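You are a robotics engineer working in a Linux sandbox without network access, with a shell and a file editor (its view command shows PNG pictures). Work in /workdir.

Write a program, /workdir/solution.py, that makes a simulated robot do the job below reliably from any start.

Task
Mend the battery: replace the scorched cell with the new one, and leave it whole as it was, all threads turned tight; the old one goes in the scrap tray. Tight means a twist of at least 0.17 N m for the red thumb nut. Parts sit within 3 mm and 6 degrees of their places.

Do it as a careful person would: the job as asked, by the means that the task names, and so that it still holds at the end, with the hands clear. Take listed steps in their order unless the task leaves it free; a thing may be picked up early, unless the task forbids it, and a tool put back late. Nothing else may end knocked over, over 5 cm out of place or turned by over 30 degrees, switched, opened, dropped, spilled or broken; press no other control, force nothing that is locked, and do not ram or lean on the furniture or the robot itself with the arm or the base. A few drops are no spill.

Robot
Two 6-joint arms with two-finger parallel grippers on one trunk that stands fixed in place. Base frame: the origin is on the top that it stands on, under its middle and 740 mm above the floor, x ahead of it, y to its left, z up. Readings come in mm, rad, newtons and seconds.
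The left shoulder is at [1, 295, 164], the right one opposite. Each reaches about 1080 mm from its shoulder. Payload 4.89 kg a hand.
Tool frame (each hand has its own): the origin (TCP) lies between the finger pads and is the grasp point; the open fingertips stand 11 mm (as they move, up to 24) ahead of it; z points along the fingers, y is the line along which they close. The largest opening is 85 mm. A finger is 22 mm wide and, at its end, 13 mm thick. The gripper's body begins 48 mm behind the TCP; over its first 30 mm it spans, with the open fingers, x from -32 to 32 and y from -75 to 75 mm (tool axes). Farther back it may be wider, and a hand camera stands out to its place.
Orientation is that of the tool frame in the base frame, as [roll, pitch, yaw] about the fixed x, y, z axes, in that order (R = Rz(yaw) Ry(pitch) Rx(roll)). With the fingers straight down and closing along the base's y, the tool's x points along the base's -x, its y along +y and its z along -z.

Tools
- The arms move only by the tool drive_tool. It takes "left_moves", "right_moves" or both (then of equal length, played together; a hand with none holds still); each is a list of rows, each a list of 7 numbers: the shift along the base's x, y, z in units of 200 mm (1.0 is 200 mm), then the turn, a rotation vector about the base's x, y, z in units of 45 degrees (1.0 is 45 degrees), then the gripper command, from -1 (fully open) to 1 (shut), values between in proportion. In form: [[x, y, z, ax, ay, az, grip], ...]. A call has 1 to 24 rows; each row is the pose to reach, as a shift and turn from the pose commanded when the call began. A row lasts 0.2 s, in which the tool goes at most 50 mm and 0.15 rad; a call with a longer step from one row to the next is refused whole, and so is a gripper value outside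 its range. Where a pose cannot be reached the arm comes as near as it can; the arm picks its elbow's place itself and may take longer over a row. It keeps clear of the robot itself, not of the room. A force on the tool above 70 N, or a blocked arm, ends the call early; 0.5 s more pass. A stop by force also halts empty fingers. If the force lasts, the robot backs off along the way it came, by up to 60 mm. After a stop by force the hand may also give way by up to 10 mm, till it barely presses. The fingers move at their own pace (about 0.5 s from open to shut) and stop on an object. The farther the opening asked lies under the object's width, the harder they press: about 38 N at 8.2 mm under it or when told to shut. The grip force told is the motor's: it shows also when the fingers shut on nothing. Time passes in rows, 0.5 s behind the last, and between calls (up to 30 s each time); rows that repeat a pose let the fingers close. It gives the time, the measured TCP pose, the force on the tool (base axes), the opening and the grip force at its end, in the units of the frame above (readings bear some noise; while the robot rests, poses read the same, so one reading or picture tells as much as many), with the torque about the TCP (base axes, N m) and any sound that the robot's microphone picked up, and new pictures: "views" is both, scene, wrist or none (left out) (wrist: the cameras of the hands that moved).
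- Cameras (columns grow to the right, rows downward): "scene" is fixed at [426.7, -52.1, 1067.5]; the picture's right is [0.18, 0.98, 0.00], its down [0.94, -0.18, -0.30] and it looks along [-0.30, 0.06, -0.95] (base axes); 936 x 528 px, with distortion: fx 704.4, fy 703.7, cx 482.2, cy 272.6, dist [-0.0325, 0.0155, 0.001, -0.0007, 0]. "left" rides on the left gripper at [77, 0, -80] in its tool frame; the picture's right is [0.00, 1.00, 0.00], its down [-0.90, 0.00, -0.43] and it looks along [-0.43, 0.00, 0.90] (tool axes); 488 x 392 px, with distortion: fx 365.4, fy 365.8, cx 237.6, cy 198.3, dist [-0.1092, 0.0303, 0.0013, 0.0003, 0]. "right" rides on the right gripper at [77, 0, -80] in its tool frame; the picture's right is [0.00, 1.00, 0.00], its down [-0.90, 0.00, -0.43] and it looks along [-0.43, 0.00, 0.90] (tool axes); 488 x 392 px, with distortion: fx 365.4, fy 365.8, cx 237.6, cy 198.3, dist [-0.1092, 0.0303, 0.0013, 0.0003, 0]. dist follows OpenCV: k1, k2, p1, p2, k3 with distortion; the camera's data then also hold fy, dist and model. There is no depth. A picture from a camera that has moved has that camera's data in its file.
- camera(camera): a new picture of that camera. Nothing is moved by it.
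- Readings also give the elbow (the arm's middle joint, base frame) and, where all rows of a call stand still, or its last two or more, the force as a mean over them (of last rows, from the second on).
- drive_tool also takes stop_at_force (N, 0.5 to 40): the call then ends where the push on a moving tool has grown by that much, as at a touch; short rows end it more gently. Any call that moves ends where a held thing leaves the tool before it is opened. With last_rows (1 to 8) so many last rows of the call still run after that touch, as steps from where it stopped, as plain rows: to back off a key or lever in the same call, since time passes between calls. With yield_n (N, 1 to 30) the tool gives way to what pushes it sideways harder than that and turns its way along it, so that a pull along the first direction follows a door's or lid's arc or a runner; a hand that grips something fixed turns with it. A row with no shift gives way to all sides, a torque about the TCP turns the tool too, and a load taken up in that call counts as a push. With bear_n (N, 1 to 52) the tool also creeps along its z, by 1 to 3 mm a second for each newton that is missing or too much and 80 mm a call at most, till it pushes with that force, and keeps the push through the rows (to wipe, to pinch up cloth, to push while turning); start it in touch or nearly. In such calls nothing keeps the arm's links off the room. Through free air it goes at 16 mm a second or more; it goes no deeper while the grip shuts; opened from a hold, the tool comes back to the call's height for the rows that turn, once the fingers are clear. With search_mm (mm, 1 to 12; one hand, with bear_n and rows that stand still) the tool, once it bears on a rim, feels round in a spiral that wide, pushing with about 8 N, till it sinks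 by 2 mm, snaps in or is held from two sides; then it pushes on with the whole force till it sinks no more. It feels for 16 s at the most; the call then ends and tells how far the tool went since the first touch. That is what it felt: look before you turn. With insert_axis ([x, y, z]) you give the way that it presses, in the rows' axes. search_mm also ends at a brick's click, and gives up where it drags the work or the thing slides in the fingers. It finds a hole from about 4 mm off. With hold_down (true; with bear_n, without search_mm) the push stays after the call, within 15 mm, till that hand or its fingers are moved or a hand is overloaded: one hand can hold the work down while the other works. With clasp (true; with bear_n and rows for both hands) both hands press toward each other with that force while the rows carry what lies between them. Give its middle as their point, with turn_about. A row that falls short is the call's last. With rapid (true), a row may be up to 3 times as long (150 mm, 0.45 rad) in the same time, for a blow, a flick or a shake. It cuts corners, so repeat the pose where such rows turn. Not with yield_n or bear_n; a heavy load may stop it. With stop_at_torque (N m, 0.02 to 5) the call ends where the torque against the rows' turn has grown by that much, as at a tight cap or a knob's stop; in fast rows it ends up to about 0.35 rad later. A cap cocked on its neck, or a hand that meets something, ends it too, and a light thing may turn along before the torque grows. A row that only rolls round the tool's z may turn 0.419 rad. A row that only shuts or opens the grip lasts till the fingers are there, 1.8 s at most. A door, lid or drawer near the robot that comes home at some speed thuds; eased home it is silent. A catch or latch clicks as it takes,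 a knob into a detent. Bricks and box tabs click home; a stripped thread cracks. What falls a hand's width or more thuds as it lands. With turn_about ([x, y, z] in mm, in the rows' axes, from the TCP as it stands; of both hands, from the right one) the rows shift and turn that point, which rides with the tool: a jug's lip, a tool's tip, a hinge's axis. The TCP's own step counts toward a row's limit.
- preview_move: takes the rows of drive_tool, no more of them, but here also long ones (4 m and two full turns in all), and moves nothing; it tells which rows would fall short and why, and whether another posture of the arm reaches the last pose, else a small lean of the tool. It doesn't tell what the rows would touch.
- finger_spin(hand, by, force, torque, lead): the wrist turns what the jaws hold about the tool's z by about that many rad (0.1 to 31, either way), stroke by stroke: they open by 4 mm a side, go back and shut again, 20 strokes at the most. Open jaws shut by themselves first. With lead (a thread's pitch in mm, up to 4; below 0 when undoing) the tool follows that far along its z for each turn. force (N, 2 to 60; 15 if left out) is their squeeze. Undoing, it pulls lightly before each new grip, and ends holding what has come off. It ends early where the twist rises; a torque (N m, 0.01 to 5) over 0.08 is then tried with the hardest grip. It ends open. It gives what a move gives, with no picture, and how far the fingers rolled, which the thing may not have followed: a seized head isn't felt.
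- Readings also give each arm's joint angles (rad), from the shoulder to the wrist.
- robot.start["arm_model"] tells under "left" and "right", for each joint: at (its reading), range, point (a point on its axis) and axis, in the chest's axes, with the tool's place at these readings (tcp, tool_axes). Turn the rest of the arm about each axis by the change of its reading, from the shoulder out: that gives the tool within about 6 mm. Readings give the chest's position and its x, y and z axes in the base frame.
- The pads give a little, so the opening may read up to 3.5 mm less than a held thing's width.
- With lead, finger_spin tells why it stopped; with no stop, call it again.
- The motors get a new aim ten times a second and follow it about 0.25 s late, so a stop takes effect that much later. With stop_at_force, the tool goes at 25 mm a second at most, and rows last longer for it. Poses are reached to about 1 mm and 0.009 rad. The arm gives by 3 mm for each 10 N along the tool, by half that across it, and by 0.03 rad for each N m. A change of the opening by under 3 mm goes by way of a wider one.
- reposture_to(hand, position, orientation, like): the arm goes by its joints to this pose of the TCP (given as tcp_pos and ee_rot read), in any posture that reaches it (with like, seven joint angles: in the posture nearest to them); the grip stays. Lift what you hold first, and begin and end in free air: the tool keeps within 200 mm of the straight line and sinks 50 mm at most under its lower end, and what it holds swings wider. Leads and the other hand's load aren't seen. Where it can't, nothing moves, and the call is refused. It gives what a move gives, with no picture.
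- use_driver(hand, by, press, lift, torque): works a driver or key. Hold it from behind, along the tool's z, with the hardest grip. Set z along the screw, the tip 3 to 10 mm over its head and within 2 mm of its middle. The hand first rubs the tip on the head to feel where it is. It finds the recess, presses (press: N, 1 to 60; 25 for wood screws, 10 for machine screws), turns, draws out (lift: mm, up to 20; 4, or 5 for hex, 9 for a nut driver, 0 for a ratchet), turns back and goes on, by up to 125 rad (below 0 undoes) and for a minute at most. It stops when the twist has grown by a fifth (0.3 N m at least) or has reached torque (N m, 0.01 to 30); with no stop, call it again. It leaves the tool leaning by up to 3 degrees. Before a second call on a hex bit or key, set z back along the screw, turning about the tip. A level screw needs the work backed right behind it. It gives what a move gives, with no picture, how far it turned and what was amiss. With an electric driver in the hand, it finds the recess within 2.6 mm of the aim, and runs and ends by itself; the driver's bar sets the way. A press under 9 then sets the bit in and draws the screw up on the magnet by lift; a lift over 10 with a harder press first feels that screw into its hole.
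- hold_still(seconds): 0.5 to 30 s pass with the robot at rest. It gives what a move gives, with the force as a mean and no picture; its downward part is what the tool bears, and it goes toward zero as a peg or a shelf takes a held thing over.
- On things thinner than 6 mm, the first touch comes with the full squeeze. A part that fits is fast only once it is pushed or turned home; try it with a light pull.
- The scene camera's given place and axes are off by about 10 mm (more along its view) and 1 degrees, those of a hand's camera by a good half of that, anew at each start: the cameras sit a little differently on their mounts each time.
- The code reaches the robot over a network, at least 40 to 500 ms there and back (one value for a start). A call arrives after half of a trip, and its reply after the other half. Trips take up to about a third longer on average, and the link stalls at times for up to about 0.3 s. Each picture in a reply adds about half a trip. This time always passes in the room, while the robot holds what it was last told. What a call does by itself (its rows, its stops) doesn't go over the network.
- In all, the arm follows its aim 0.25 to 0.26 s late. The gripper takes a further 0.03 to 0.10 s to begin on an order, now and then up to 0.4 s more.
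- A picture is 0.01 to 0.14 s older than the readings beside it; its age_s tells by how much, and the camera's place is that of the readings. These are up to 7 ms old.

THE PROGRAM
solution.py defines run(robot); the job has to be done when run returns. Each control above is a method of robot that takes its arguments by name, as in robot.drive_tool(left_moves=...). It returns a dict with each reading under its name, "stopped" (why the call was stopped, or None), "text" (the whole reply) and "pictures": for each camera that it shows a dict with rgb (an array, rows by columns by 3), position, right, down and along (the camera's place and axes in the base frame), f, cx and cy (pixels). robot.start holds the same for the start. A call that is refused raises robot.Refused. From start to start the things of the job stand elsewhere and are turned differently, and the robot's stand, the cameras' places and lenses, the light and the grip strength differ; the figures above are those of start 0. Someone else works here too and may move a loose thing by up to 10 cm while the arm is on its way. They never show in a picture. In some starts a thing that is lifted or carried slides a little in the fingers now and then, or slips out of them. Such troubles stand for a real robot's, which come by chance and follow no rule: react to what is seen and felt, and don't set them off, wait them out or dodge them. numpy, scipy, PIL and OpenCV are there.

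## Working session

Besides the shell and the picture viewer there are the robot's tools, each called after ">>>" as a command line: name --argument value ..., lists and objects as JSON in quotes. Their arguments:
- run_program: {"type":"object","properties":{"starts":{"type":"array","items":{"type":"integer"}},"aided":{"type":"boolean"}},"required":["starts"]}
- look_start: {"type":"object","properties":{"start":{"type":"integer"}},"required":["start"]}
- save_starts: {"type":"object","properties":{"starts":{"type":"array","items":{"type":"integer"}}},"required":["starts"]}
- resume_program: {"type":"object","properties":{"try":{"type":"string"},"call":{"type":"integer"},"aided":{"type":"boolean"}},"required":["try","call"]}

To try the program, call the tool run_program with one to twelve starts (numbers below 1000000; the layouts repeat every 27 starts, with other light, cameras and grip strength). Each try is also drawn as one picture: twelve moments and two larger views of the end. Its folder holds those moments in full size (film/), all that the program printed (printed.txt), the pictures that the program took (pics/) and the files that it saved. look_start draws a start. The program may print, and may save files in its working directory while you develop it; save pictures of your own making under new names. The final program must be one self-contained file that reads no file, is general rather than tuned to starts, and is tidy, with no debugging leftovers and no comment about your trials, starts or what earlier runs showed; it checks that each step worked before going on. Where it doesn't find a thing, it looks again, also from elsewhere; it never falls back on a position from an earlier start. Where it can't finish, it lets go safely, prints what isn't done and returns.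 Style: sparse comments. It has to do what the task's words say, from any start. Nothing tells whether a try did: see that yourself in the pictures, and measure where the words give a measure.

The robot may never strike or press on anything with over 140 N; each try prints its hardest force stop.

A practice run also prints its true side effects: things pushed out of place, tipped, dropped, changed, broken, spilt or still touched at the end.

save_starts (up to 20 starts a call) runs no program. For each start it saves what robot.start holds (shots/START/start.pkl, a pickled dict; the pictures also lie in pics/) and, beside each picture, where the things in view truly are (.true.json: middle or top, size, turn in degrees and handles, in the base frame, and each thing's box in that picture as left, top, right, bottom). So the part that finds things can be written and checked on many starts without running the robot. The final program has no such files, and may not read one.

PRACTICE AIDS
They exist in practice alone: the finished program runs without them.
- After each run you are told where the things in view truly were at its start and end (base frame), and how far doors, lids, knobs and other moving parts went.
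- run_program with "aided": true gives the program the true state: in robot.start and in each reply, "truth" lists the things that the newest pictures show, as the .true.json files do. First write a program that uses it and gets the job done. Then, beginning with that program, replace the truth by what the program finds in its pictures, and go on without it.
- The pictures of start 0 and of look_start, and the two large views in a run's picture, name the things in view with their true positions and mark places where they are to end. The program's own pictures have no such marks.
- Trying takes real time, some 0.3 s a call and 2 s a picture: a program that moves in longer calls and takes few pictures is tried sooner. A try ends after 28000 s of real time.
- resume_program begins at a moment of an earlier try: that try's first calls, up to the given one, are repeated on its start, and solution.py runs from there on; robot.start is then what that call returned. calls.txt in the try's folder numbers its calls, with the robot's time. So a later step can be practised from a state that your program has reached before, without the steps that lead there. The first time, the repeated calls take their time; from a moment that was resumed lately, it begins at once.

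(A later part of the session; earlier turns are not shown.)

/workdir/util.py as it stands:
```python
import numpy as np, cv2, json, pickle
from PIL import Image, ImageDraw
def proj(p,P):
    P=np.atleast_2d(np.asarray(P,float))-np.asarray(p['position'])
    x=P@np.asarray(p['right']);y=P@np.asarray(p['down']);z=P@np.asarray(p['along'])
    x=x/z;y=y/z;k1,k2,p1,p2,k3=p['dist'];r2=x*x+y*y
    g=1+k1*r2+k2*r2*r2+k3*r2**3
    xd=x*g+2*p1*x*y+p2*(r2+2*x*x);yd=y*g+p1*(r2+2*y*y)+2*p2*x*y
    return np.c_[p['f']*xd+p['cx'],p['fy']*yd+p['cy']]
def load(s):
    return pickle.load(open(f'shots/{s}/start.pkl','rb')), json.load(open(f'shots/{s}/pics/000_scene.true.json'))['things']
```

View /workdir/v/m0.png

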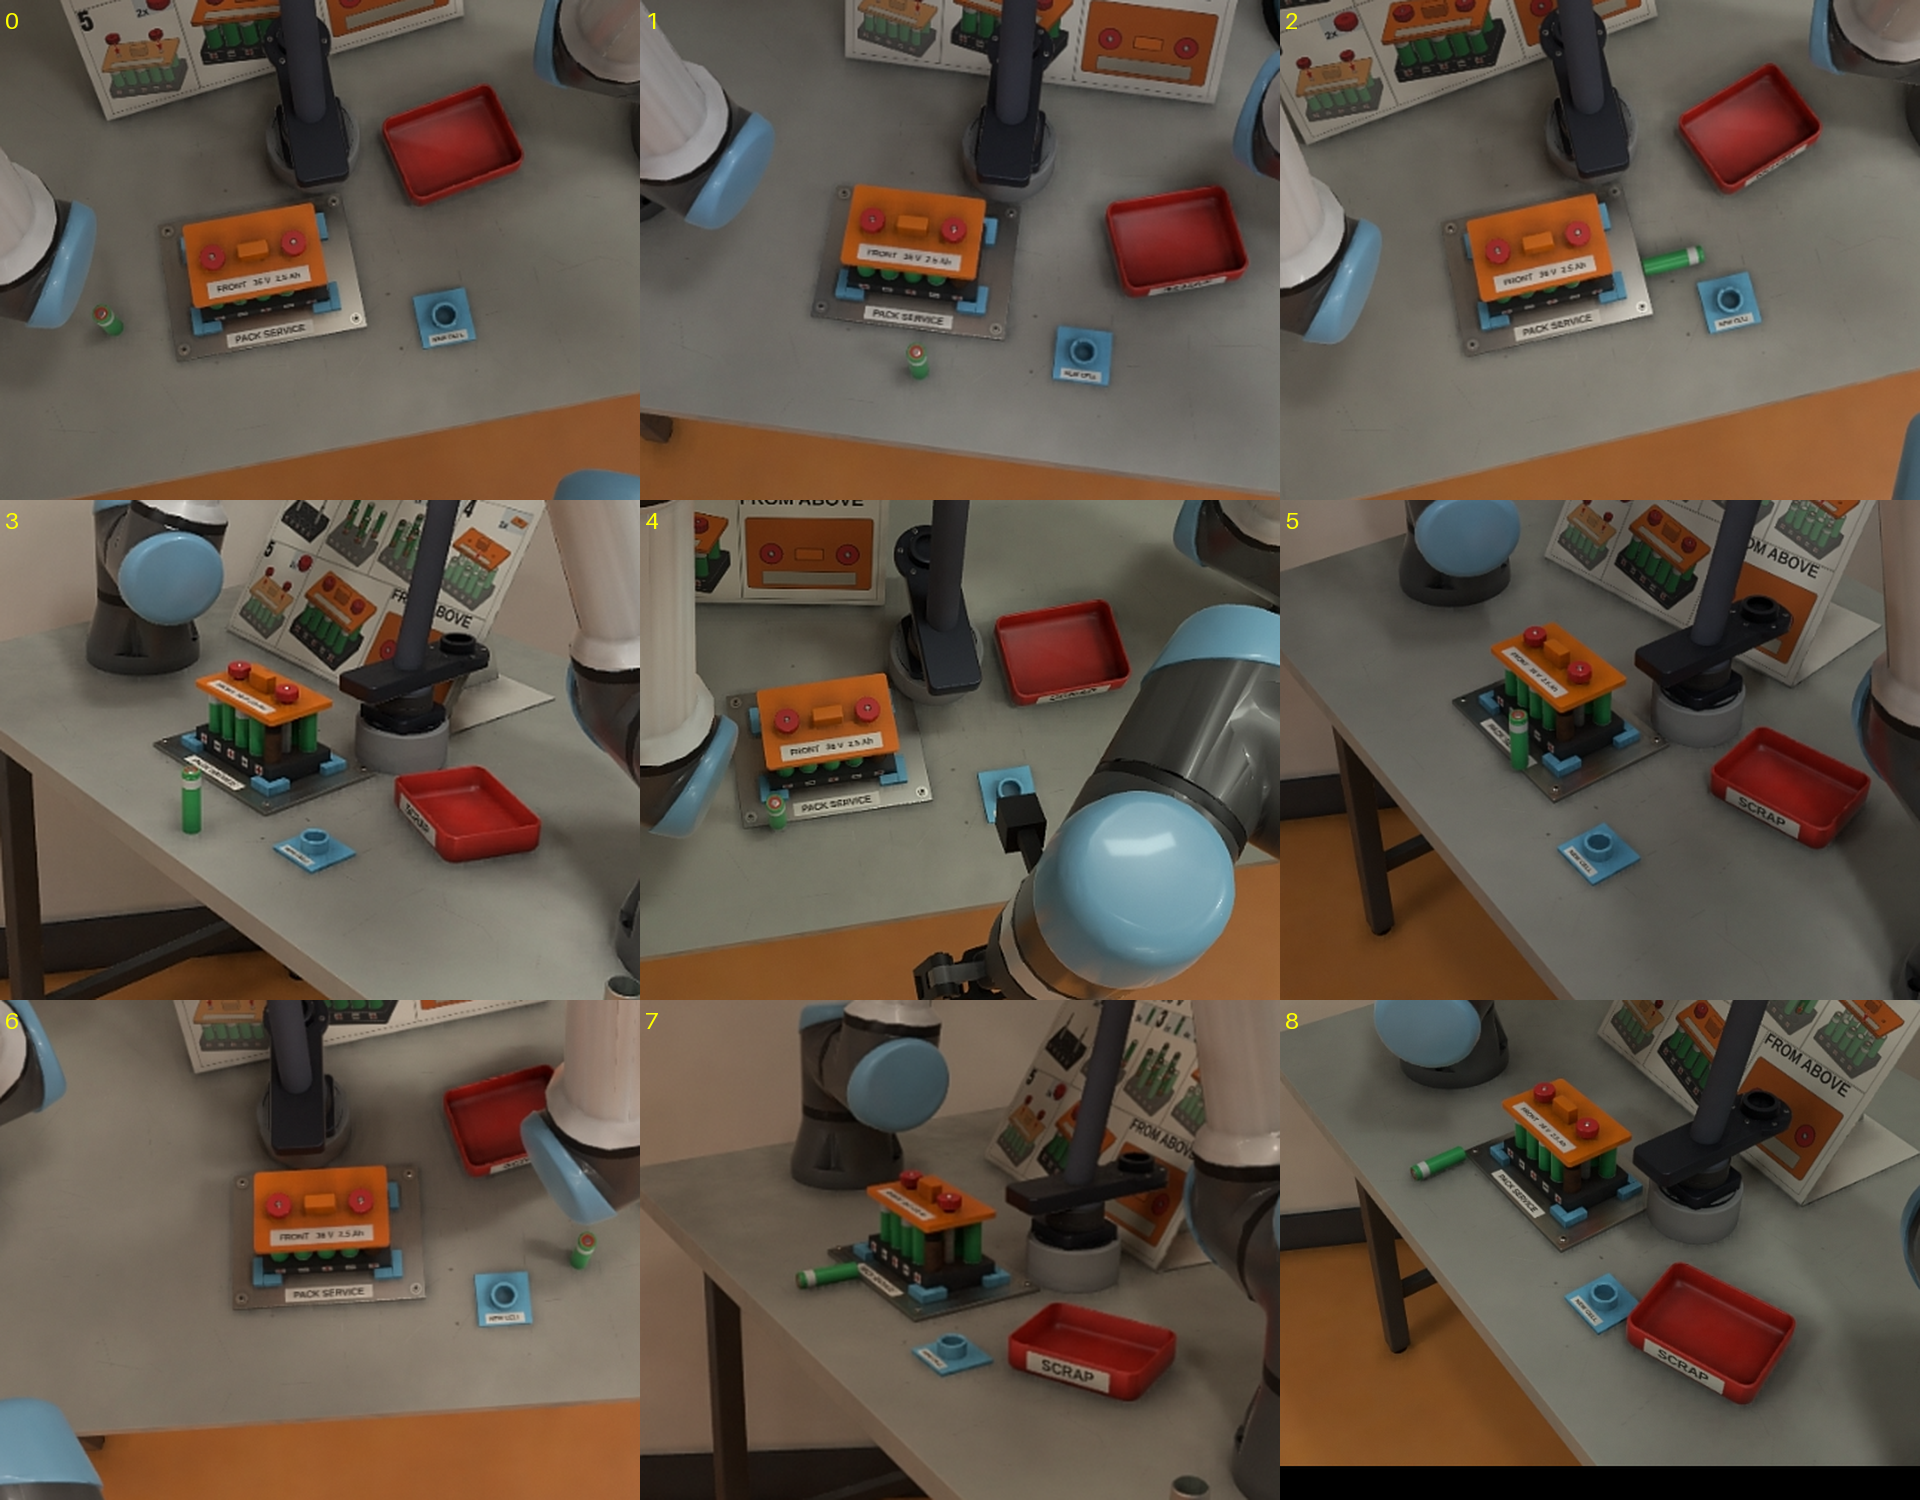

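View /workdir/v/m1.png

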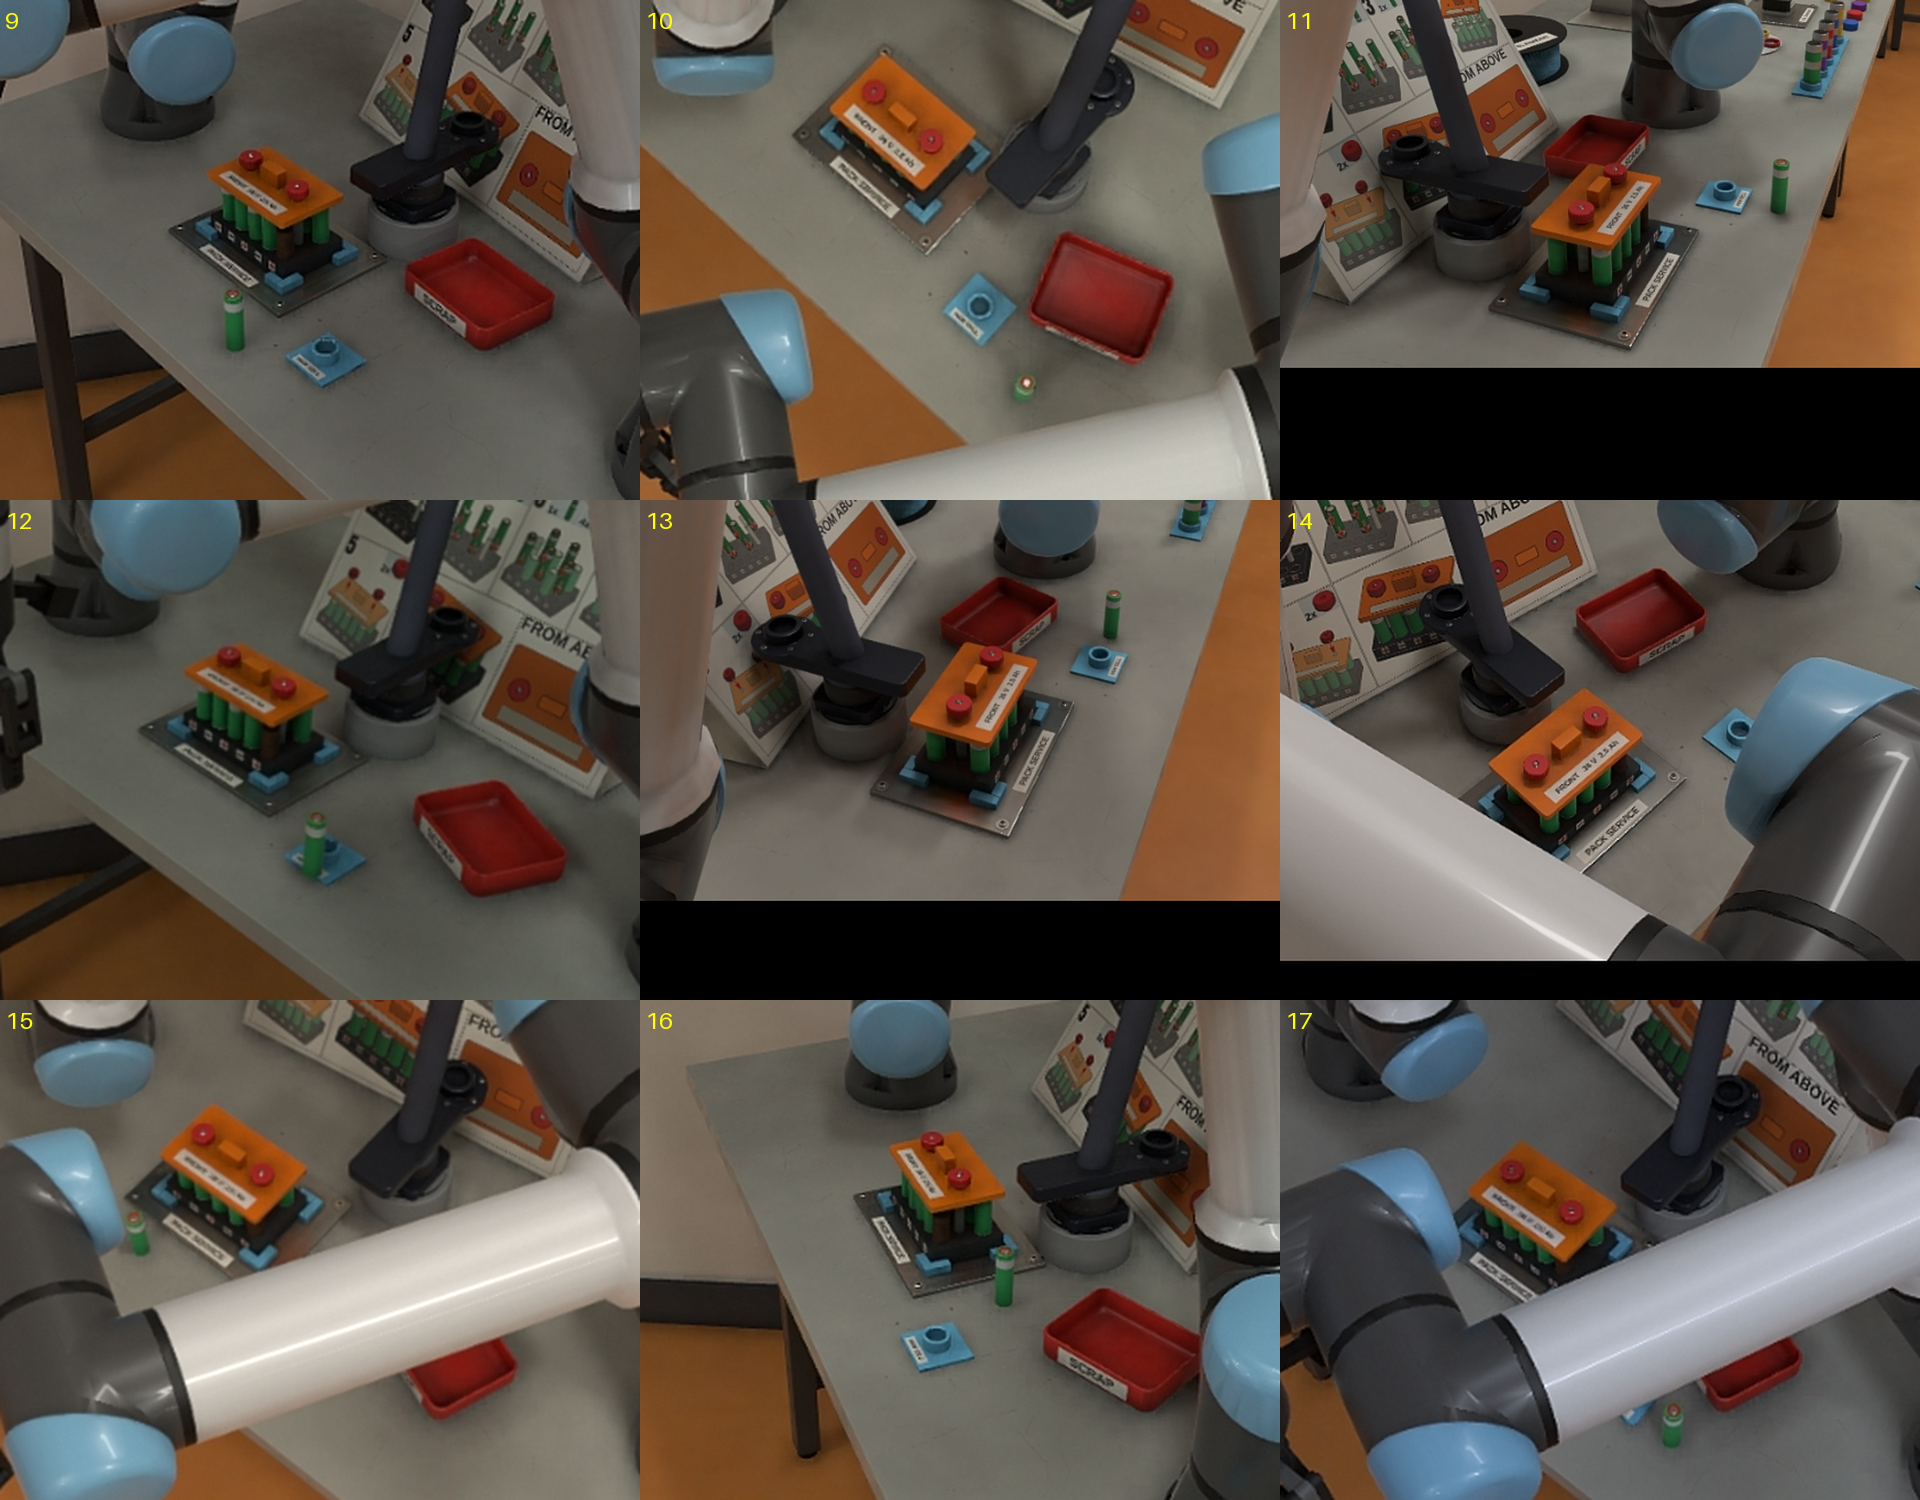

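View /workdir/v/m2.png

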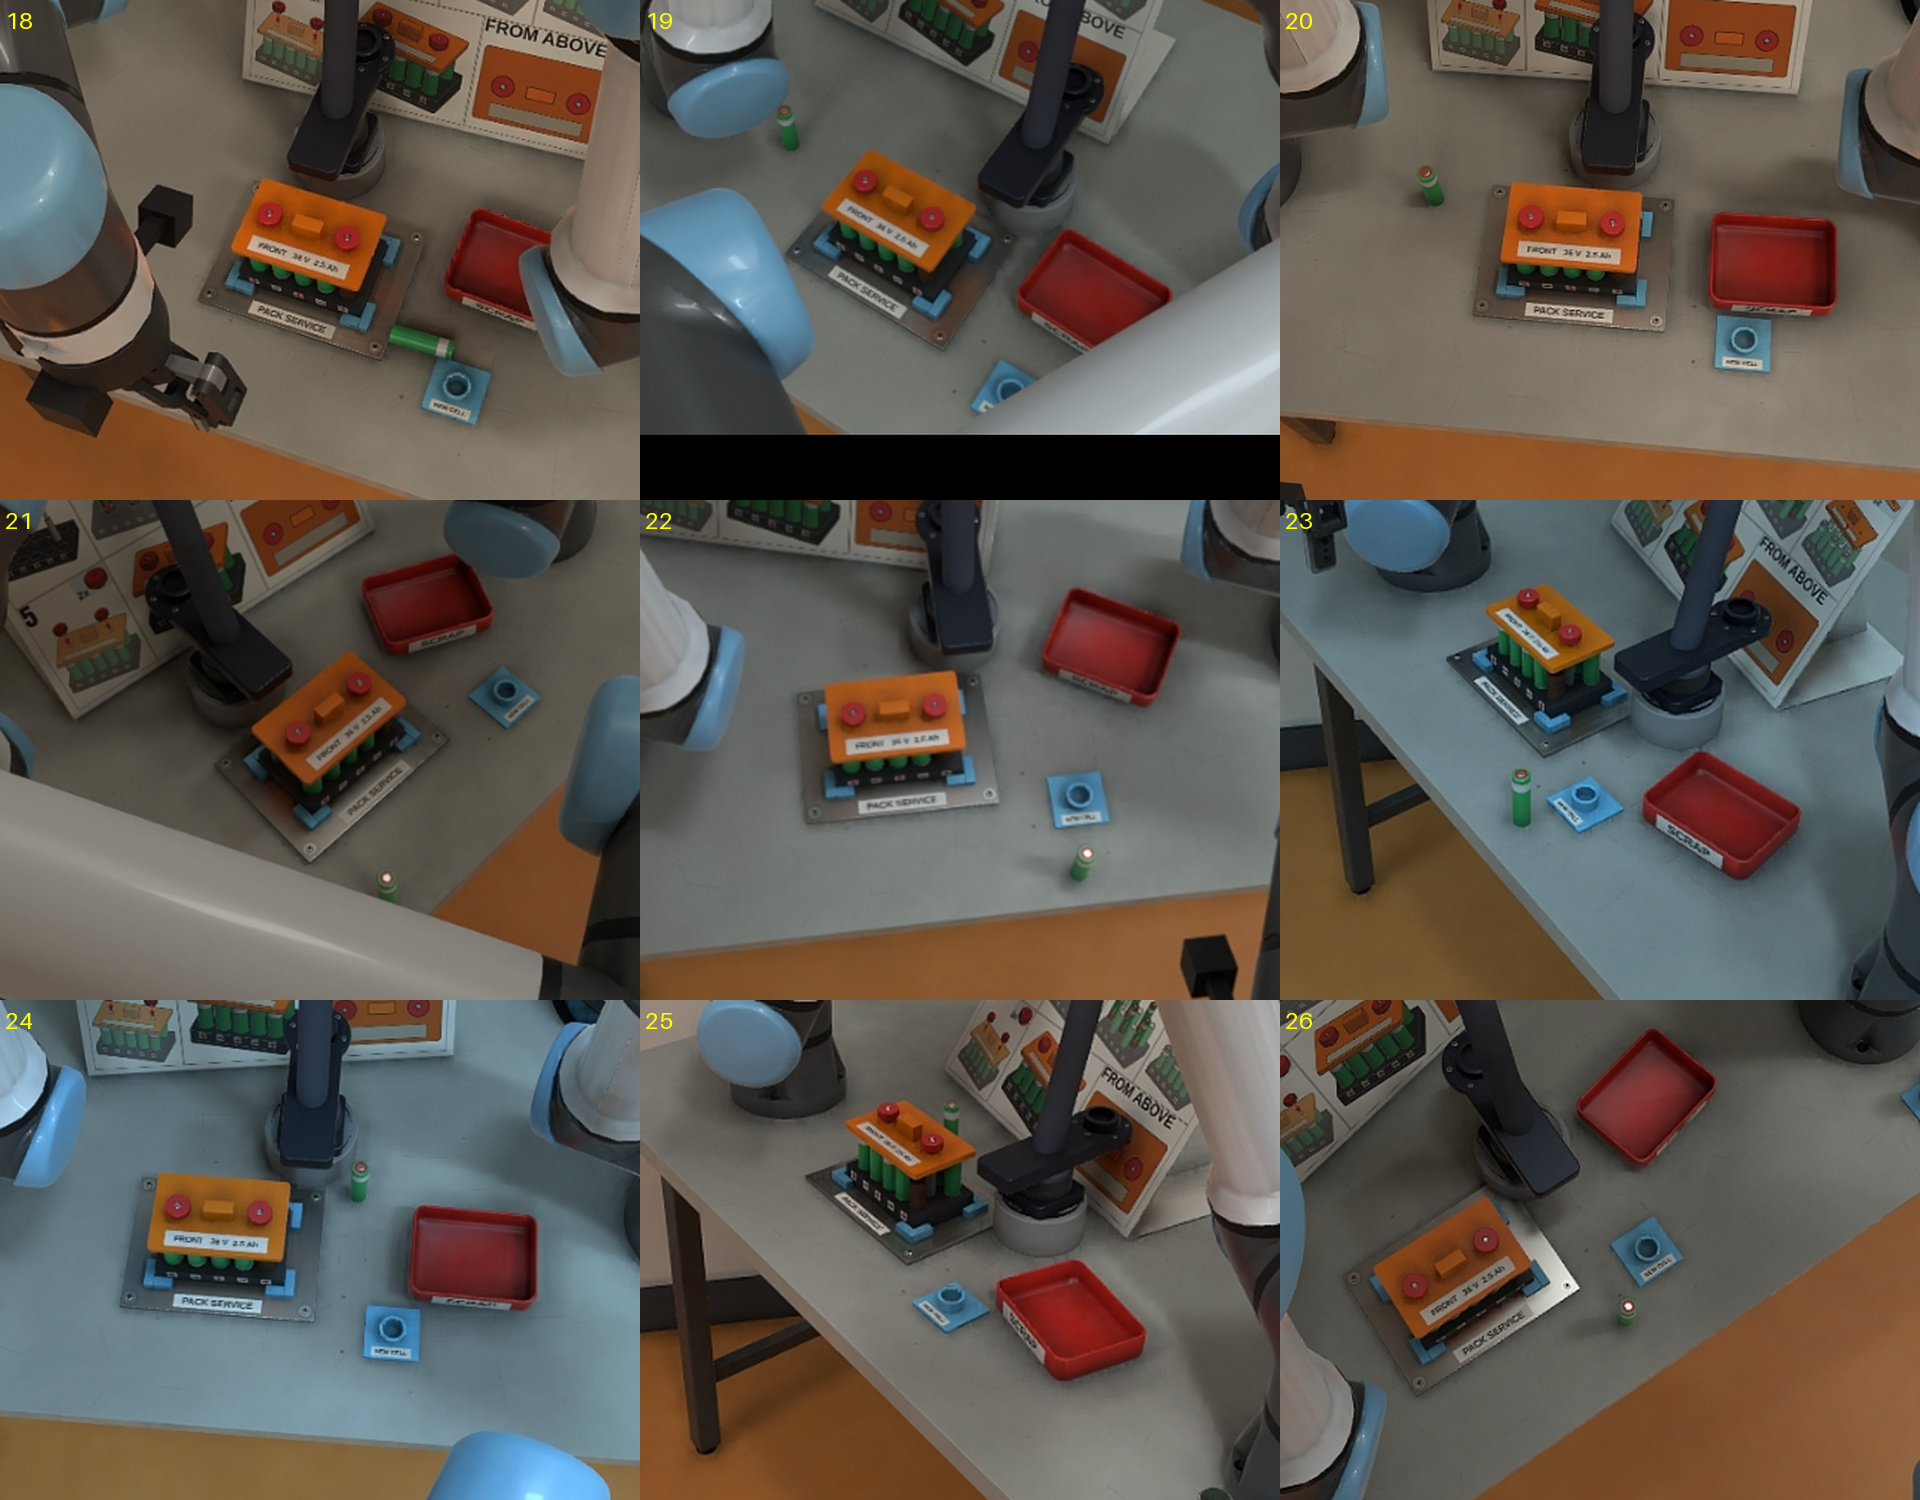

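```bash
cd /workdir; python3 -c "
from util import *
for s in list(range(30)):
    st,t=load(s)
    print(s,np.round(st['left_tcp_pos']).astype(int),np.round(st['left_ee_rot'],2),np.round(st['right_tcp_pos']).astype(int),np.round(st['right_ee_rot'],2), np.round(st['left_joint angles'],1), np.round(st['right_joint angles'],1), st['pictures']['left']['rgb'].shape[:2], round(st['pictures']['left']['f']))
"
cat > solution.py <<'E'
import numpy as np, time
from scipy.spatial.transform import Rotation as Rot

def down(yaw, tilt=0):
    # camera side at azimuth yaw
    return Rot.from_euler('z', yaw, degrees=True)*Rot.from_euler('y', tilt, degrees=True)*Rot.from_euler('x', 180, degrees=True)

class A:
    def __init__(s, robot):
        s.r=robot; s.last=robot.start
    def pose(s,h):
        return np.array(s.last[h+'_tcp_pos']), Rot.from_euler('xyz', s.last[h+'_ee_rot'])
    def go(s,h,p,R,g=-1,views=None,**k):
        p0,R0=s.pose(h)
        d=np.array(p)-p0; rv=(R*R0.inv()).as_rotvec()
        n=int(max(np.linalg.norm(d)/40,np.linalg.norm(rv)/0.14))+1
        if n>23:
            s.go(h,p0+d/2,Rot.from_rotvec(rv/2)*R0,g); return s.go(h,p,R,g,views,**k)
        rows=[[*(d*i/n/200),*(rv*i/n/(np.pi/4)),g] for i in list(range(1,n+1))+[n]]
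        if views: k['views']=views
        t=time.time()
        s.last=s.r.drive_tool(**{h+'_moves':rows},**k)
        p1,R1=s.pose(h)
        print(h,p,'err',np.round(p1-p,1),np.round((R1*R.inv()).as_rotvec(),3),s.last['stopped'],s.last[h+'_joint angles'],'wall',round(time.time()-t,1))
        return s.last

def run(robot):
    a=A(robot)
    r=robot.preview_move(right_moves=[[-1.5,1.5,0,0,0,0,-1],[-2,2.0,0,0,0,0,-1],[-2.6,2.3,0,0,0,0,-1],[-2.6,3.2,-0.8,0,0,0,-1]])
    print(r)
    a.go('left',[400,250,300],down(180))
    a.go('right',[350,-200,280],down(270))
    a.go('right',[200,-80,260],down(0),views='both')
    print(a.last['text'])
    a.go('right',[130,-80,180],down(0),views='both')
    a.go('right',[130,-120,135],down(0),views='both')
    a.go('right',[130,-40,135],down(0),views='both')
    a.go('right',[200,-80,135],down(0,30),views='both')
    a.go('right',[230,-40,100],down(0,45),views='both')
    a.go('right',[200,-80,200],down(0))
    a.go('right',[130,-80,180],down(-90),views='both')
E
```

```text
0 [560  33 305] [3.14 0.   3.14] [ 531 -477  279] [-3.14  0.   -3.14] [0.4 0.3 0.  1.3 1.6 1.6 0.4] [-0.4 -0.1  0.   1.8  1.7  1.6 -0.4] (392, 488) 365
1 [604  85 294] [3.14 0.   3.14] [ 611 -492  288] [-3.14  0.    3.14] [0.3 0.3 0.  1.3 1.6 1.6 0.3] [-0.4  0.1  0.   1.6  1.7  1.6 -0.4] (392, 488) 365
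2 [558  52 353] [3.14 0.   3.14] [ 481 -496  330] [-3.14  0.   -3.14] [0.4 0.3 0.  1.2 1.5 1.6 0.4] [-0.5 -0.2  0.   1.8  1.6  1.6 -0.5] (392, 488) 365
3 [561  -2 334] [-3.14  0.    3.14] [ 452 -432  308] [3.14 0.   3.14] [0.5 0.4 0.  1.2 1.5 1.6 0.5] [-0.4 -0.3  0.   1.9  1.6  1.6 -0.4] (392, 488) 365
4 [386 -46 340] [-3.14  0.   -3.14] [ 454 -482  322] [3.14 0.   3.14] [0.7 0.1 0.  1.4 1.6 1.6 0.7] [-0.5 -0.3  0.   1.9  1.6  1.6 -0.5] (392, 488) 365
5 [557  64 302] [ 3.14  0.   -3.14] [ 625 -507  305] [ 3.14  0.   -3.14] [0.4 0.3 0.  1.4 1.7 1.6 0.4] [-0.4  0.2  0.   1.5  1.7  1.6 -0.4] (392, 488) 365
6 [476 460 345] [-3.14  0.   -3.14] [560 -27 326] [3.14 0.   3.14] [-0.4 -0.2  0.   1.8  1.5  1.6 -0.4] [0.5 0.3 0.  1.3 1.6 1.6 0.5] (392, 488) 365
7 [552  98 296] [ 3.14  0.   -3.14] [ 504 -332  357] [-3.14  0.   -3.14] [0.3 0.2 0.  1.5 1.7 1.6 0.4] [-0.1 -0.1  0.   1.7  1.5  1.6 -0.1] (392, 488) 365
8 [475 -15 300] [-3.14  0.    3.14] [ 362 -473  265] [ 3.14  0.   -3.14] [0.6 0.2 0.  1.4 1.7 1.6 0.6] [-0.6 -0.5  0.   2.2  1.6  1.6 -0.6] (392, 488) 365
9 [560  26 264] [-3.14  0.   -3.14] [ 441 -421  296] [-3.14  0.    3.14] [0.5 0.3 0.  1.4 1.7 1.6 0.5] [-0.4 -0.3  0.   2.   1.6  1.6 -0.4] (392, 488) 365
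10 [472 -49 286] [3.14 0.   3.14] [ 458 -600  296] [-3.14  0.    3.14] [0.6 0.3 0.  1.4 1.7 1.6 0.6] [-0.7 -0.2  0.   1.9  1.7  1.6 -0.7] (392, 488) 365
11 [418 534 336] [ 3.14  0.   -3.14] [561  14 313] [-3.14  0.    3.14] [-0.7 -0.3  0.   1.9  1.5  1.6 -0.7] [0.5 0.4 0.  1.2 1.6 1.6 0.5] (392, 488) 365
12 [560  41 258] [ 3.14  0.   -3.14] [ 613 -476  257] [-3.14  0.    3.14] [0.4 0.3 0.  1.4 1.7 1.6 0.4] [-0.3  0.1  0.   1.7  1.8  1.6 -0.3] (392, 488) 365
13 [502 442 289] [3.14 0.   3.14] [560 -35 305] [ 3.14  0.   -3.14] [-0.4 -0.2  0.   1.9  1.7  1.6 -0.4] [0.4 0.3 0.  1.3 1.6 1.6 0.4] (392, 488) 365
14 [556 316 318] [-3.14  0.    3.14] [ 581 -165  332] [-3.14  0.   -3.14] [-0.1 -0.   0.   1.7  1.6  1.6 -0.1] [0.2 0.2 0.  1.4 1.6 1.6 0.2] (392, 488) 365
15 [561  -4 345] [-3.14  0.   -3.14] [ 470 -560  301] [ 3.14  0.   -3.14] [0.5 0.4 0.  1.1 1.5 1.6 0.5] [-0.6 -0.2  0.   1.9  1.7  1.6 -0.6] (392, 488) 365
16 [474  18 294] [-3.14  0.    3.14] [ 520 -440  361] [-3.14  0.   -3.14] [0.5 0.2 0.  1.5 1.7 1.6 0.5] [-0.3 -0.1  0.   1.6  1.5  1.6 -0.3] (392, 488) 365
17 [558  61 340] [ 3.14  0.   -3.14] [ 575 -408  322] [-3.14  0.   -3.14] [0.4 0.3 0.  1.3 1.6 1.6 0.4] [-0.2  0.   0.   1.6  1.6  1.6 -0.2] (392, 488) 365
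18 [497 567 305] [-3.14  0.    3.14] [388  23 341] [ 3.14  0.   -3.14] [-0.6 -0.1  0.   1.8  1.7  1.6 -0.6] [0.7 0.1 0.  1.5 1.6 1.6 0.7] (392, 488) 365
19 [560  26 346] [-3.14  0.    3.14] [ 502 -521  311] [-3.14  0.   -3.14] [0.5 0.3 0.  1.2 1.5 1.6 0.5] [-0.5 -0.1  0.   1.8  1.7  1.6 -0.5] (392, 488) 365
20 [557 245 351] [-3.14  0.    3.14] [ 540 -153  288] [-3.14  0.   -3.14] [0.1 0.  0.  1.5 1.6 1.6 0.1] [0.3 0.1 0.  1.6 1.7 1.6 0.3] (392, 488) 365
21 [545 484 265] [-3.14  0.    3.14] [561  -7 305] [3.14 0.   3.14] [-0.4 -0.   0.   1.8  1.8  1.6 -0.4] [0.5 0.3 0.  1.3 1.6 1.6 0.5] (392, 488) 365
22 [557  69 354] [-3.14  0.   -3.14] [ 612 -472  263] [ 3.14  0.   -3.14] [0.4 0.2 0.  1.3 1.5 1.6 0.4] [-0.3  0.1  0.   1.7  1.8  1.6 -0.3] (392, 488) 365
23 [386 -41 362] [ 3.14  0.   -3.14] [ 408 -544  259] [-3.14  0.    3.14] [0.7 0.1 0.  1.4 1.5 1.6 0.7] [-0.7 -0.3  0.   2.1  1.7  1.6 -0.7] (392, 488) 365
24 [597  83 297] [3.14 0.   3.14] [ 572 -370  269] [-3.14  0.    3.14] [0.3 0.3 0.  1.3 1.6 1.6 0.3] [-0.2  0.   0.   1.7  1.8  1.6 -0.2] (392, 488) 365
25 [559 -44 321] [-3.14  0.   -3.14] [ 382 -544  360] [-3.14  0.   -3.14] [0.6 0.4 0.  1.1 1.5 1.6 0.6] [-0.8 -0.4  0.   1.9  1.4  1.6 -0.8] (392, 488) 365
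26 [558 -53 317] [-3.14  0.    3.14] [ 441 -608  281] [-3.14  0.   -3.14] [0.6 0.4 0.  1.1 1.5 1.6 0.6] [-0.8 -0.2  0.   1.9  1.7  1.6 -0.8] (392, 488) 365
27 [558  56 354] [3.14 0.   3.14] [ 584 -428  309] [3.14 0.   3.14] [0.4 0.3 0.  1.3 1.5 1.6 0.4] [-0.3  0.   0.   1.6  1.7  1.6 -0.3] (392, 488) 365
28 [549 116 296] [3.14 0.   3.14] [ 543 -393  275] [3.14 0.   3.14] [0.3 0.2 0.  1.5 1.7 1.6 0.3] [-0.2 -0.   0.   1.8  1.8  1.6 -0.2] (392, 488) 365
29 [559  44 362] [3.14 0.   3.14] [ 561 -449  352] [3.14 0.   3.14] [0.4 0.3 0.  1.2 1.5 1.6 0.4] [-0.3 -0.   0.   1.6  1.6  1.6 -0.3] (392, 488) 365
```

>>> run_program --starts '[0]' --aided true

```text
start 0: the program ran to its end; ended at 21 s after 11 calls; force stops 0; side effects: none; picture: runs/003_start0/film.png
truly, at the start (base frame, mm): green cell middle [154.0, -128.0, 45.0], turned 90.0 degrees; green cell middle [154.0, -104.0, 45.0], turned 90.0 degrees; green cell middle [154.0, -80.0, 45.0], turned 90.0 degrees; green cell middle [154.0, -56.0, 45.0], turned 90.0 degrees; new cell middle [157.0, -239.0, 33.0], turned -81.0 degrees; orange pack lid middle [130.0, -80.0, 91.0], turned 90.0 degrees; red thumb nut middle [130.0, -120.0, 92.0], turned 90.0 degrees; red thumb nut middle [130.0, -40.0, 92.0], turned 90.0 degrees; scorched cell middle [154.0, -32.0, 45.0], turned 90.0 degrees; scrap tray top [28.0, 147.0, 4.0], turned -79.0 degrees
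truly, at the end (base frame, mm): green cell middle [154.0, -128.0, 45.0], turned 90.0 degrees; green cell middle [154.0, -104.0, 45.0], turned 90.0 degrees; green cell middle [154.0, -80.0, 45.0], turned 90.0 degrees; green cell middle [154.0, -56.0, 45.0], turned 90.0 degrees; new cell middle [157.0, -239.0, 33.0], turned -81.0 degrees; orange pack lid middle [130.0, -80.0, 91.0], turned 90.0 degrees; red thumb nut middle [130.0, -120.0, 92.0], turned 90.0 degrees; red thumb nut middle [130.0, -40.0, 92.0], turned 90.0 degrees; scorched cell middle [154.0, -32.0, 45.0], turned 90.0 degrees; scrap tray top [28.0, 147.0, 4.0], turned -79.0 degrees; cell holder middle [130.0, -80.0, 54.0], turned 90.0 degrees; scrap tray middle [28.0, 147.0, 15.0], turned -79.0 degrees; battery pack leaflet middle [-198.0, -24.0, 133.0], turned 97.0 degrees; green sample tube middle [245.0, 463.0, 42.0], turned 90.0 degrees
6.0], 'yaw': 90.0, 'tilt': 0, 'foot_top_z': [84.0, 100.0]}, {'name': 'red thumb nut', 'centre': [130.0, -40.0, 92.0], 'size': [25.0, 25.0, 16.0], 'yaw': 90.0, 'tilt': 0, 'foot_top_z': [84.0, 100.0]}, {'name': 'scorched cell', 'centre': [154.0, -32.0, 45.0], 'size': [18.0, 18.0, 65.0], 'yaw': 90.0, 'tilt': 0, 'foot_top_z': [12.0, 77.0]}, {'name': 'scrap tray', 'top': [28.0, 147.0, 4.0], 'size': [120.0, 90.0], 'yaw': -79.0}], 'pictures': {}}
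left [400, 250, 300] err [-0.9  0.  -0.3] [-0.002 -0.002  0.   ] None [0.103, -0.328, 0.0, 1.962, 1.635, 1.569, 0.103] wall 2.3
right [350, -200, 280] err [-2.1 -0.9 -0.9] [0.002 0.002 0.004] None [0.269, -0.37, 0.0, 2.042, 1.67, 1.569, -1.304] wall 3.3
right [200, -80, 260] err [ 2.3 -0.8  0.8] [ 0.002 -0.002 -0.007] None [0.801, -0.349, 0.0, 2.075, 1.73, 1.571, -2.335] wall 7.7
time_s: 8.6
left_tcp_pos: [399.5, 249.8, 299.6]
left_ee_rot: [3.142, 0.0, 3.142]
left_contact_force: [-0.3, -0.2, 0.8]
left_wrist_torque: [0.02, -0.02, -0.02]
left_finger_gap: 85.4
left_grip_force: 0.2
left_joint angles: [0.105, -0.326, 0.0, 1.96, 1.634, 1.571, 0.105]
left_elbow: [-74.8, 426.9, 565.4]
right_tcp_pos: [202.3, -80.8, 260.8]
right_ee_rot: [-3.14, -0.002, -0.007]
right_contact_force: [-0.3, -0.3, 0.1]
right_wrist_torque: [0.0, -0.03, 0.01]
right_finger_gap: 85.2
right_grip_force: 0.0
right_joint angles: [0.801, -0.349, 0.0, 2.075, 1.73, 1.571, -2.335]
right_elbow: [-45.7, -519.2, 562.3]
right joints allow a turn about the tool's z of: [5.236, -0.698]
chest position: [-0.1, 0.0, 164.2]
chest axes: [[1.0, 0.0, 0.0], [0.0, 1.0, 0.0], [0.0, 0.0, 1.0]]
right [130, -80, 180] err [-1.5 -0.3 -0.3] [ 0.002 -0.002  0.   ] None [0.976, -0.351, 0.0, 2.292, 1.943, 1.571, -2.166] wall 4.8
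right [130, -120, 135] err [-0.7  0.8  0.3] [-0.004  0.003  0.   ] None [0.895, -0.417, 0.0, 2.449, 2.03, 1.571, -2.246] wall 3.8
right [130, -40, 135] err [-0.8  0.  -0.3] [-0.001  0.     0.   ] None [1.037, -0.169, 0.0, 2.293, 2.124, 1.571, -2.105] wall 3.7
right [200, -80, 135] err [2.5 0.6 1.2] [ 0.009  0.001 -0.001] None [0.592, -0.047, 0.0, 2.154, 1.663, 1.279, -2.616] wall 5.2
right [230, -40, 100] err [ 0.5  1.1 -2.8] [-0.006 -0.005  0.003] None [0.578, 0.258, 0.0, 1.976, 1.541, 1.182, -2.705] wall 3.8
right [200, -80, 200] err [ 1.2 -0.5  2.2] [0.005 0.004 0.004] None [0.799, -0.311, 0.0, 2.204, 1.895, 1.566, -2.346] wall 3.3
right [130, -80, 180] err [-2.   0.1  0. ] [-0.002  0.002 -0.005] None [0.977, -0.349, 0.0, 2.288, 1.937, 1.571, -0.588] wall 7.1
```

```bash
cd /workdir; ls runs/003_start0 runs/003_start0/*/; cat runs/003_start0/calls.txt | cut -c1-200; head -c 1500 runs/003_start0/printed.txt; cat > mont.py <<'E'
import sys,glob
from PIL import Image, ImageDraw
# usage: mont.py out cols scale files...
out,cols,sc=sys.argv[1],int(sys.argv[2]),float(sys.argv[3]); fs=sys.argv[4:]
ims=[Image.open(f).convert('RGB') for f in fs]
w=int(max(i.width for i in ims)*sc);h=int(max(i.height for i in ims)*sc)
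W=Image.new('RGB',(w*cols,h*((len(ims)+cols-1)//cols)))
for k,(i,f) in enumerate(zip(ims,fs)):
    i=i.resize((int(i.width*sc),int(i.height*sc)),Image.LANCZOS)
    ImageDraw.Draw(i).text((3,3),f.split('/')[-1][:-4],fill='yellow',font_size=14)
    W.paste(i,((k%cols)*w,(k//cols)*h))
W.save(out)
E
python3 mont.py v/a.png 3 1.3 $(ls runs/003_start0/pics/*right.png | tail -6)
```

```text
runs/003_start0:
calls.txt
film
film.png
pics
printed.txt
solution.py

runs/003_start0/film/:
00_0s.png
01_5s.png
02_9s.png
03_9s.png
04_10s.png
05_11s.png
06_13s.png
07_14s.png
08_16s.png
09_16s.png
10_21s.png
11_21s.png

runs/003_start0/pics/:
000_left.json
000_left.png
000_right.json
000_right.png
000_scene.json
000_scene.png
005_right.json
005_right.png
005_scene.json
005_scene.png
006_right.json
006_right.png
006_scene.json
006_scene.png
007_right.json
007_right.png
007_scene.json
007_scene.png
008_right.json
008_right.png
008_scene.json
008_scene.png
009_right.json
009_right.png
009_scene.json
009_scene.png
010_right.json
010_right.png
010_scene.json
010_scene.png
012_right.json
012_right.png
012_scene.json
012_scene.png
1 0.1 s preview_move
2 2.3 s drive_tool
3 5.4 s drive_tool
4 8.6 s drive_tool
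5 10.1 s drive_tool
6 11.4 s drive_tool
7 12.7 s drive_tool
8 14.5 s drive_tool
9 15.8 s drive_tool
10 17.9 s drive_tool
11 21.1 s drive_tool
{'stopped': None, 'text': "right hand would fall short: row 3, 4 (row 3: the arm would meet the robot's body; short by 27.0 mm and 0.0 rad; no clear posture reaches the last pose from here)", 'right hand would fall short': "row 3, 4 (row 3: the arm would meet the robot's body; short by 27.0 mm and 0.0 rad; no clear posture reaches the last pose from here)", 'truth': [{'name': 'green cell', 'centre': [154.0, -128.0, 45.0], 'size': [18.0, 18.0, 65.0], 'yaw': 90.0, 'tilt': 0, 'foot_top_z': [12.0, 77.0]}, {'name': 'green cell', 'centre': [154.0, -104.0, 45.0], 'size': [18.0, 18.0, 65.0], 'yaw': 90.0, 'tilt': 180, 'foot_top_z': [12.0, 77.0]}, {'name': 'green cell', 'centre': [154.0, -80.0, 45.0], 'size': [18.0, 18.0, 65.0], 'yaw': 90.0, 'tilt': 0, 'foot_top_z': [12.0, 77.0]}, {'name': 'green cell', 'centre': [154.0, -56.0, 45.0], 'size': [18.0, 18.0, 65.0], 'yaw': 90.0, 'tilt': 180, 'foot_top_z': [12.0, 77.0]}, {'name': 'new cell', 'centre': [157.0, -239.0, 33.0], 'size': [18.0, 18.0, 65.0], 'yaw': -81.0, 'tilt': 0, 'foot_top_z': [0.0, 65.0]}, {'name': 'orange pack lid', 'centre': [130.0, -80.0, 91.0], 'size': [132.0, 84.0, 27.0], 'yaw': 90.0, 'tilt': 0, 'foot_top_z': [77.0, 104.0]}, {'name': 'red thumb nut', 'centre': [130.0, -120.0, 92.0], 'size': [25.0, 25.0, 16.0], 'yaw': 90.0, 'tilt': 0, 'foot_top_z': [84.0, 100.0]}, {'name': 'red thumb nut', 'centre': [130.0, -40.0, 92.0], 'size': [25.0, 25.0, 16.0], 'yaw': 90.0, 'tilt': 0, 'foot_top_z': [84.0, 100.0]}, {'name': 'scorched ce
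```

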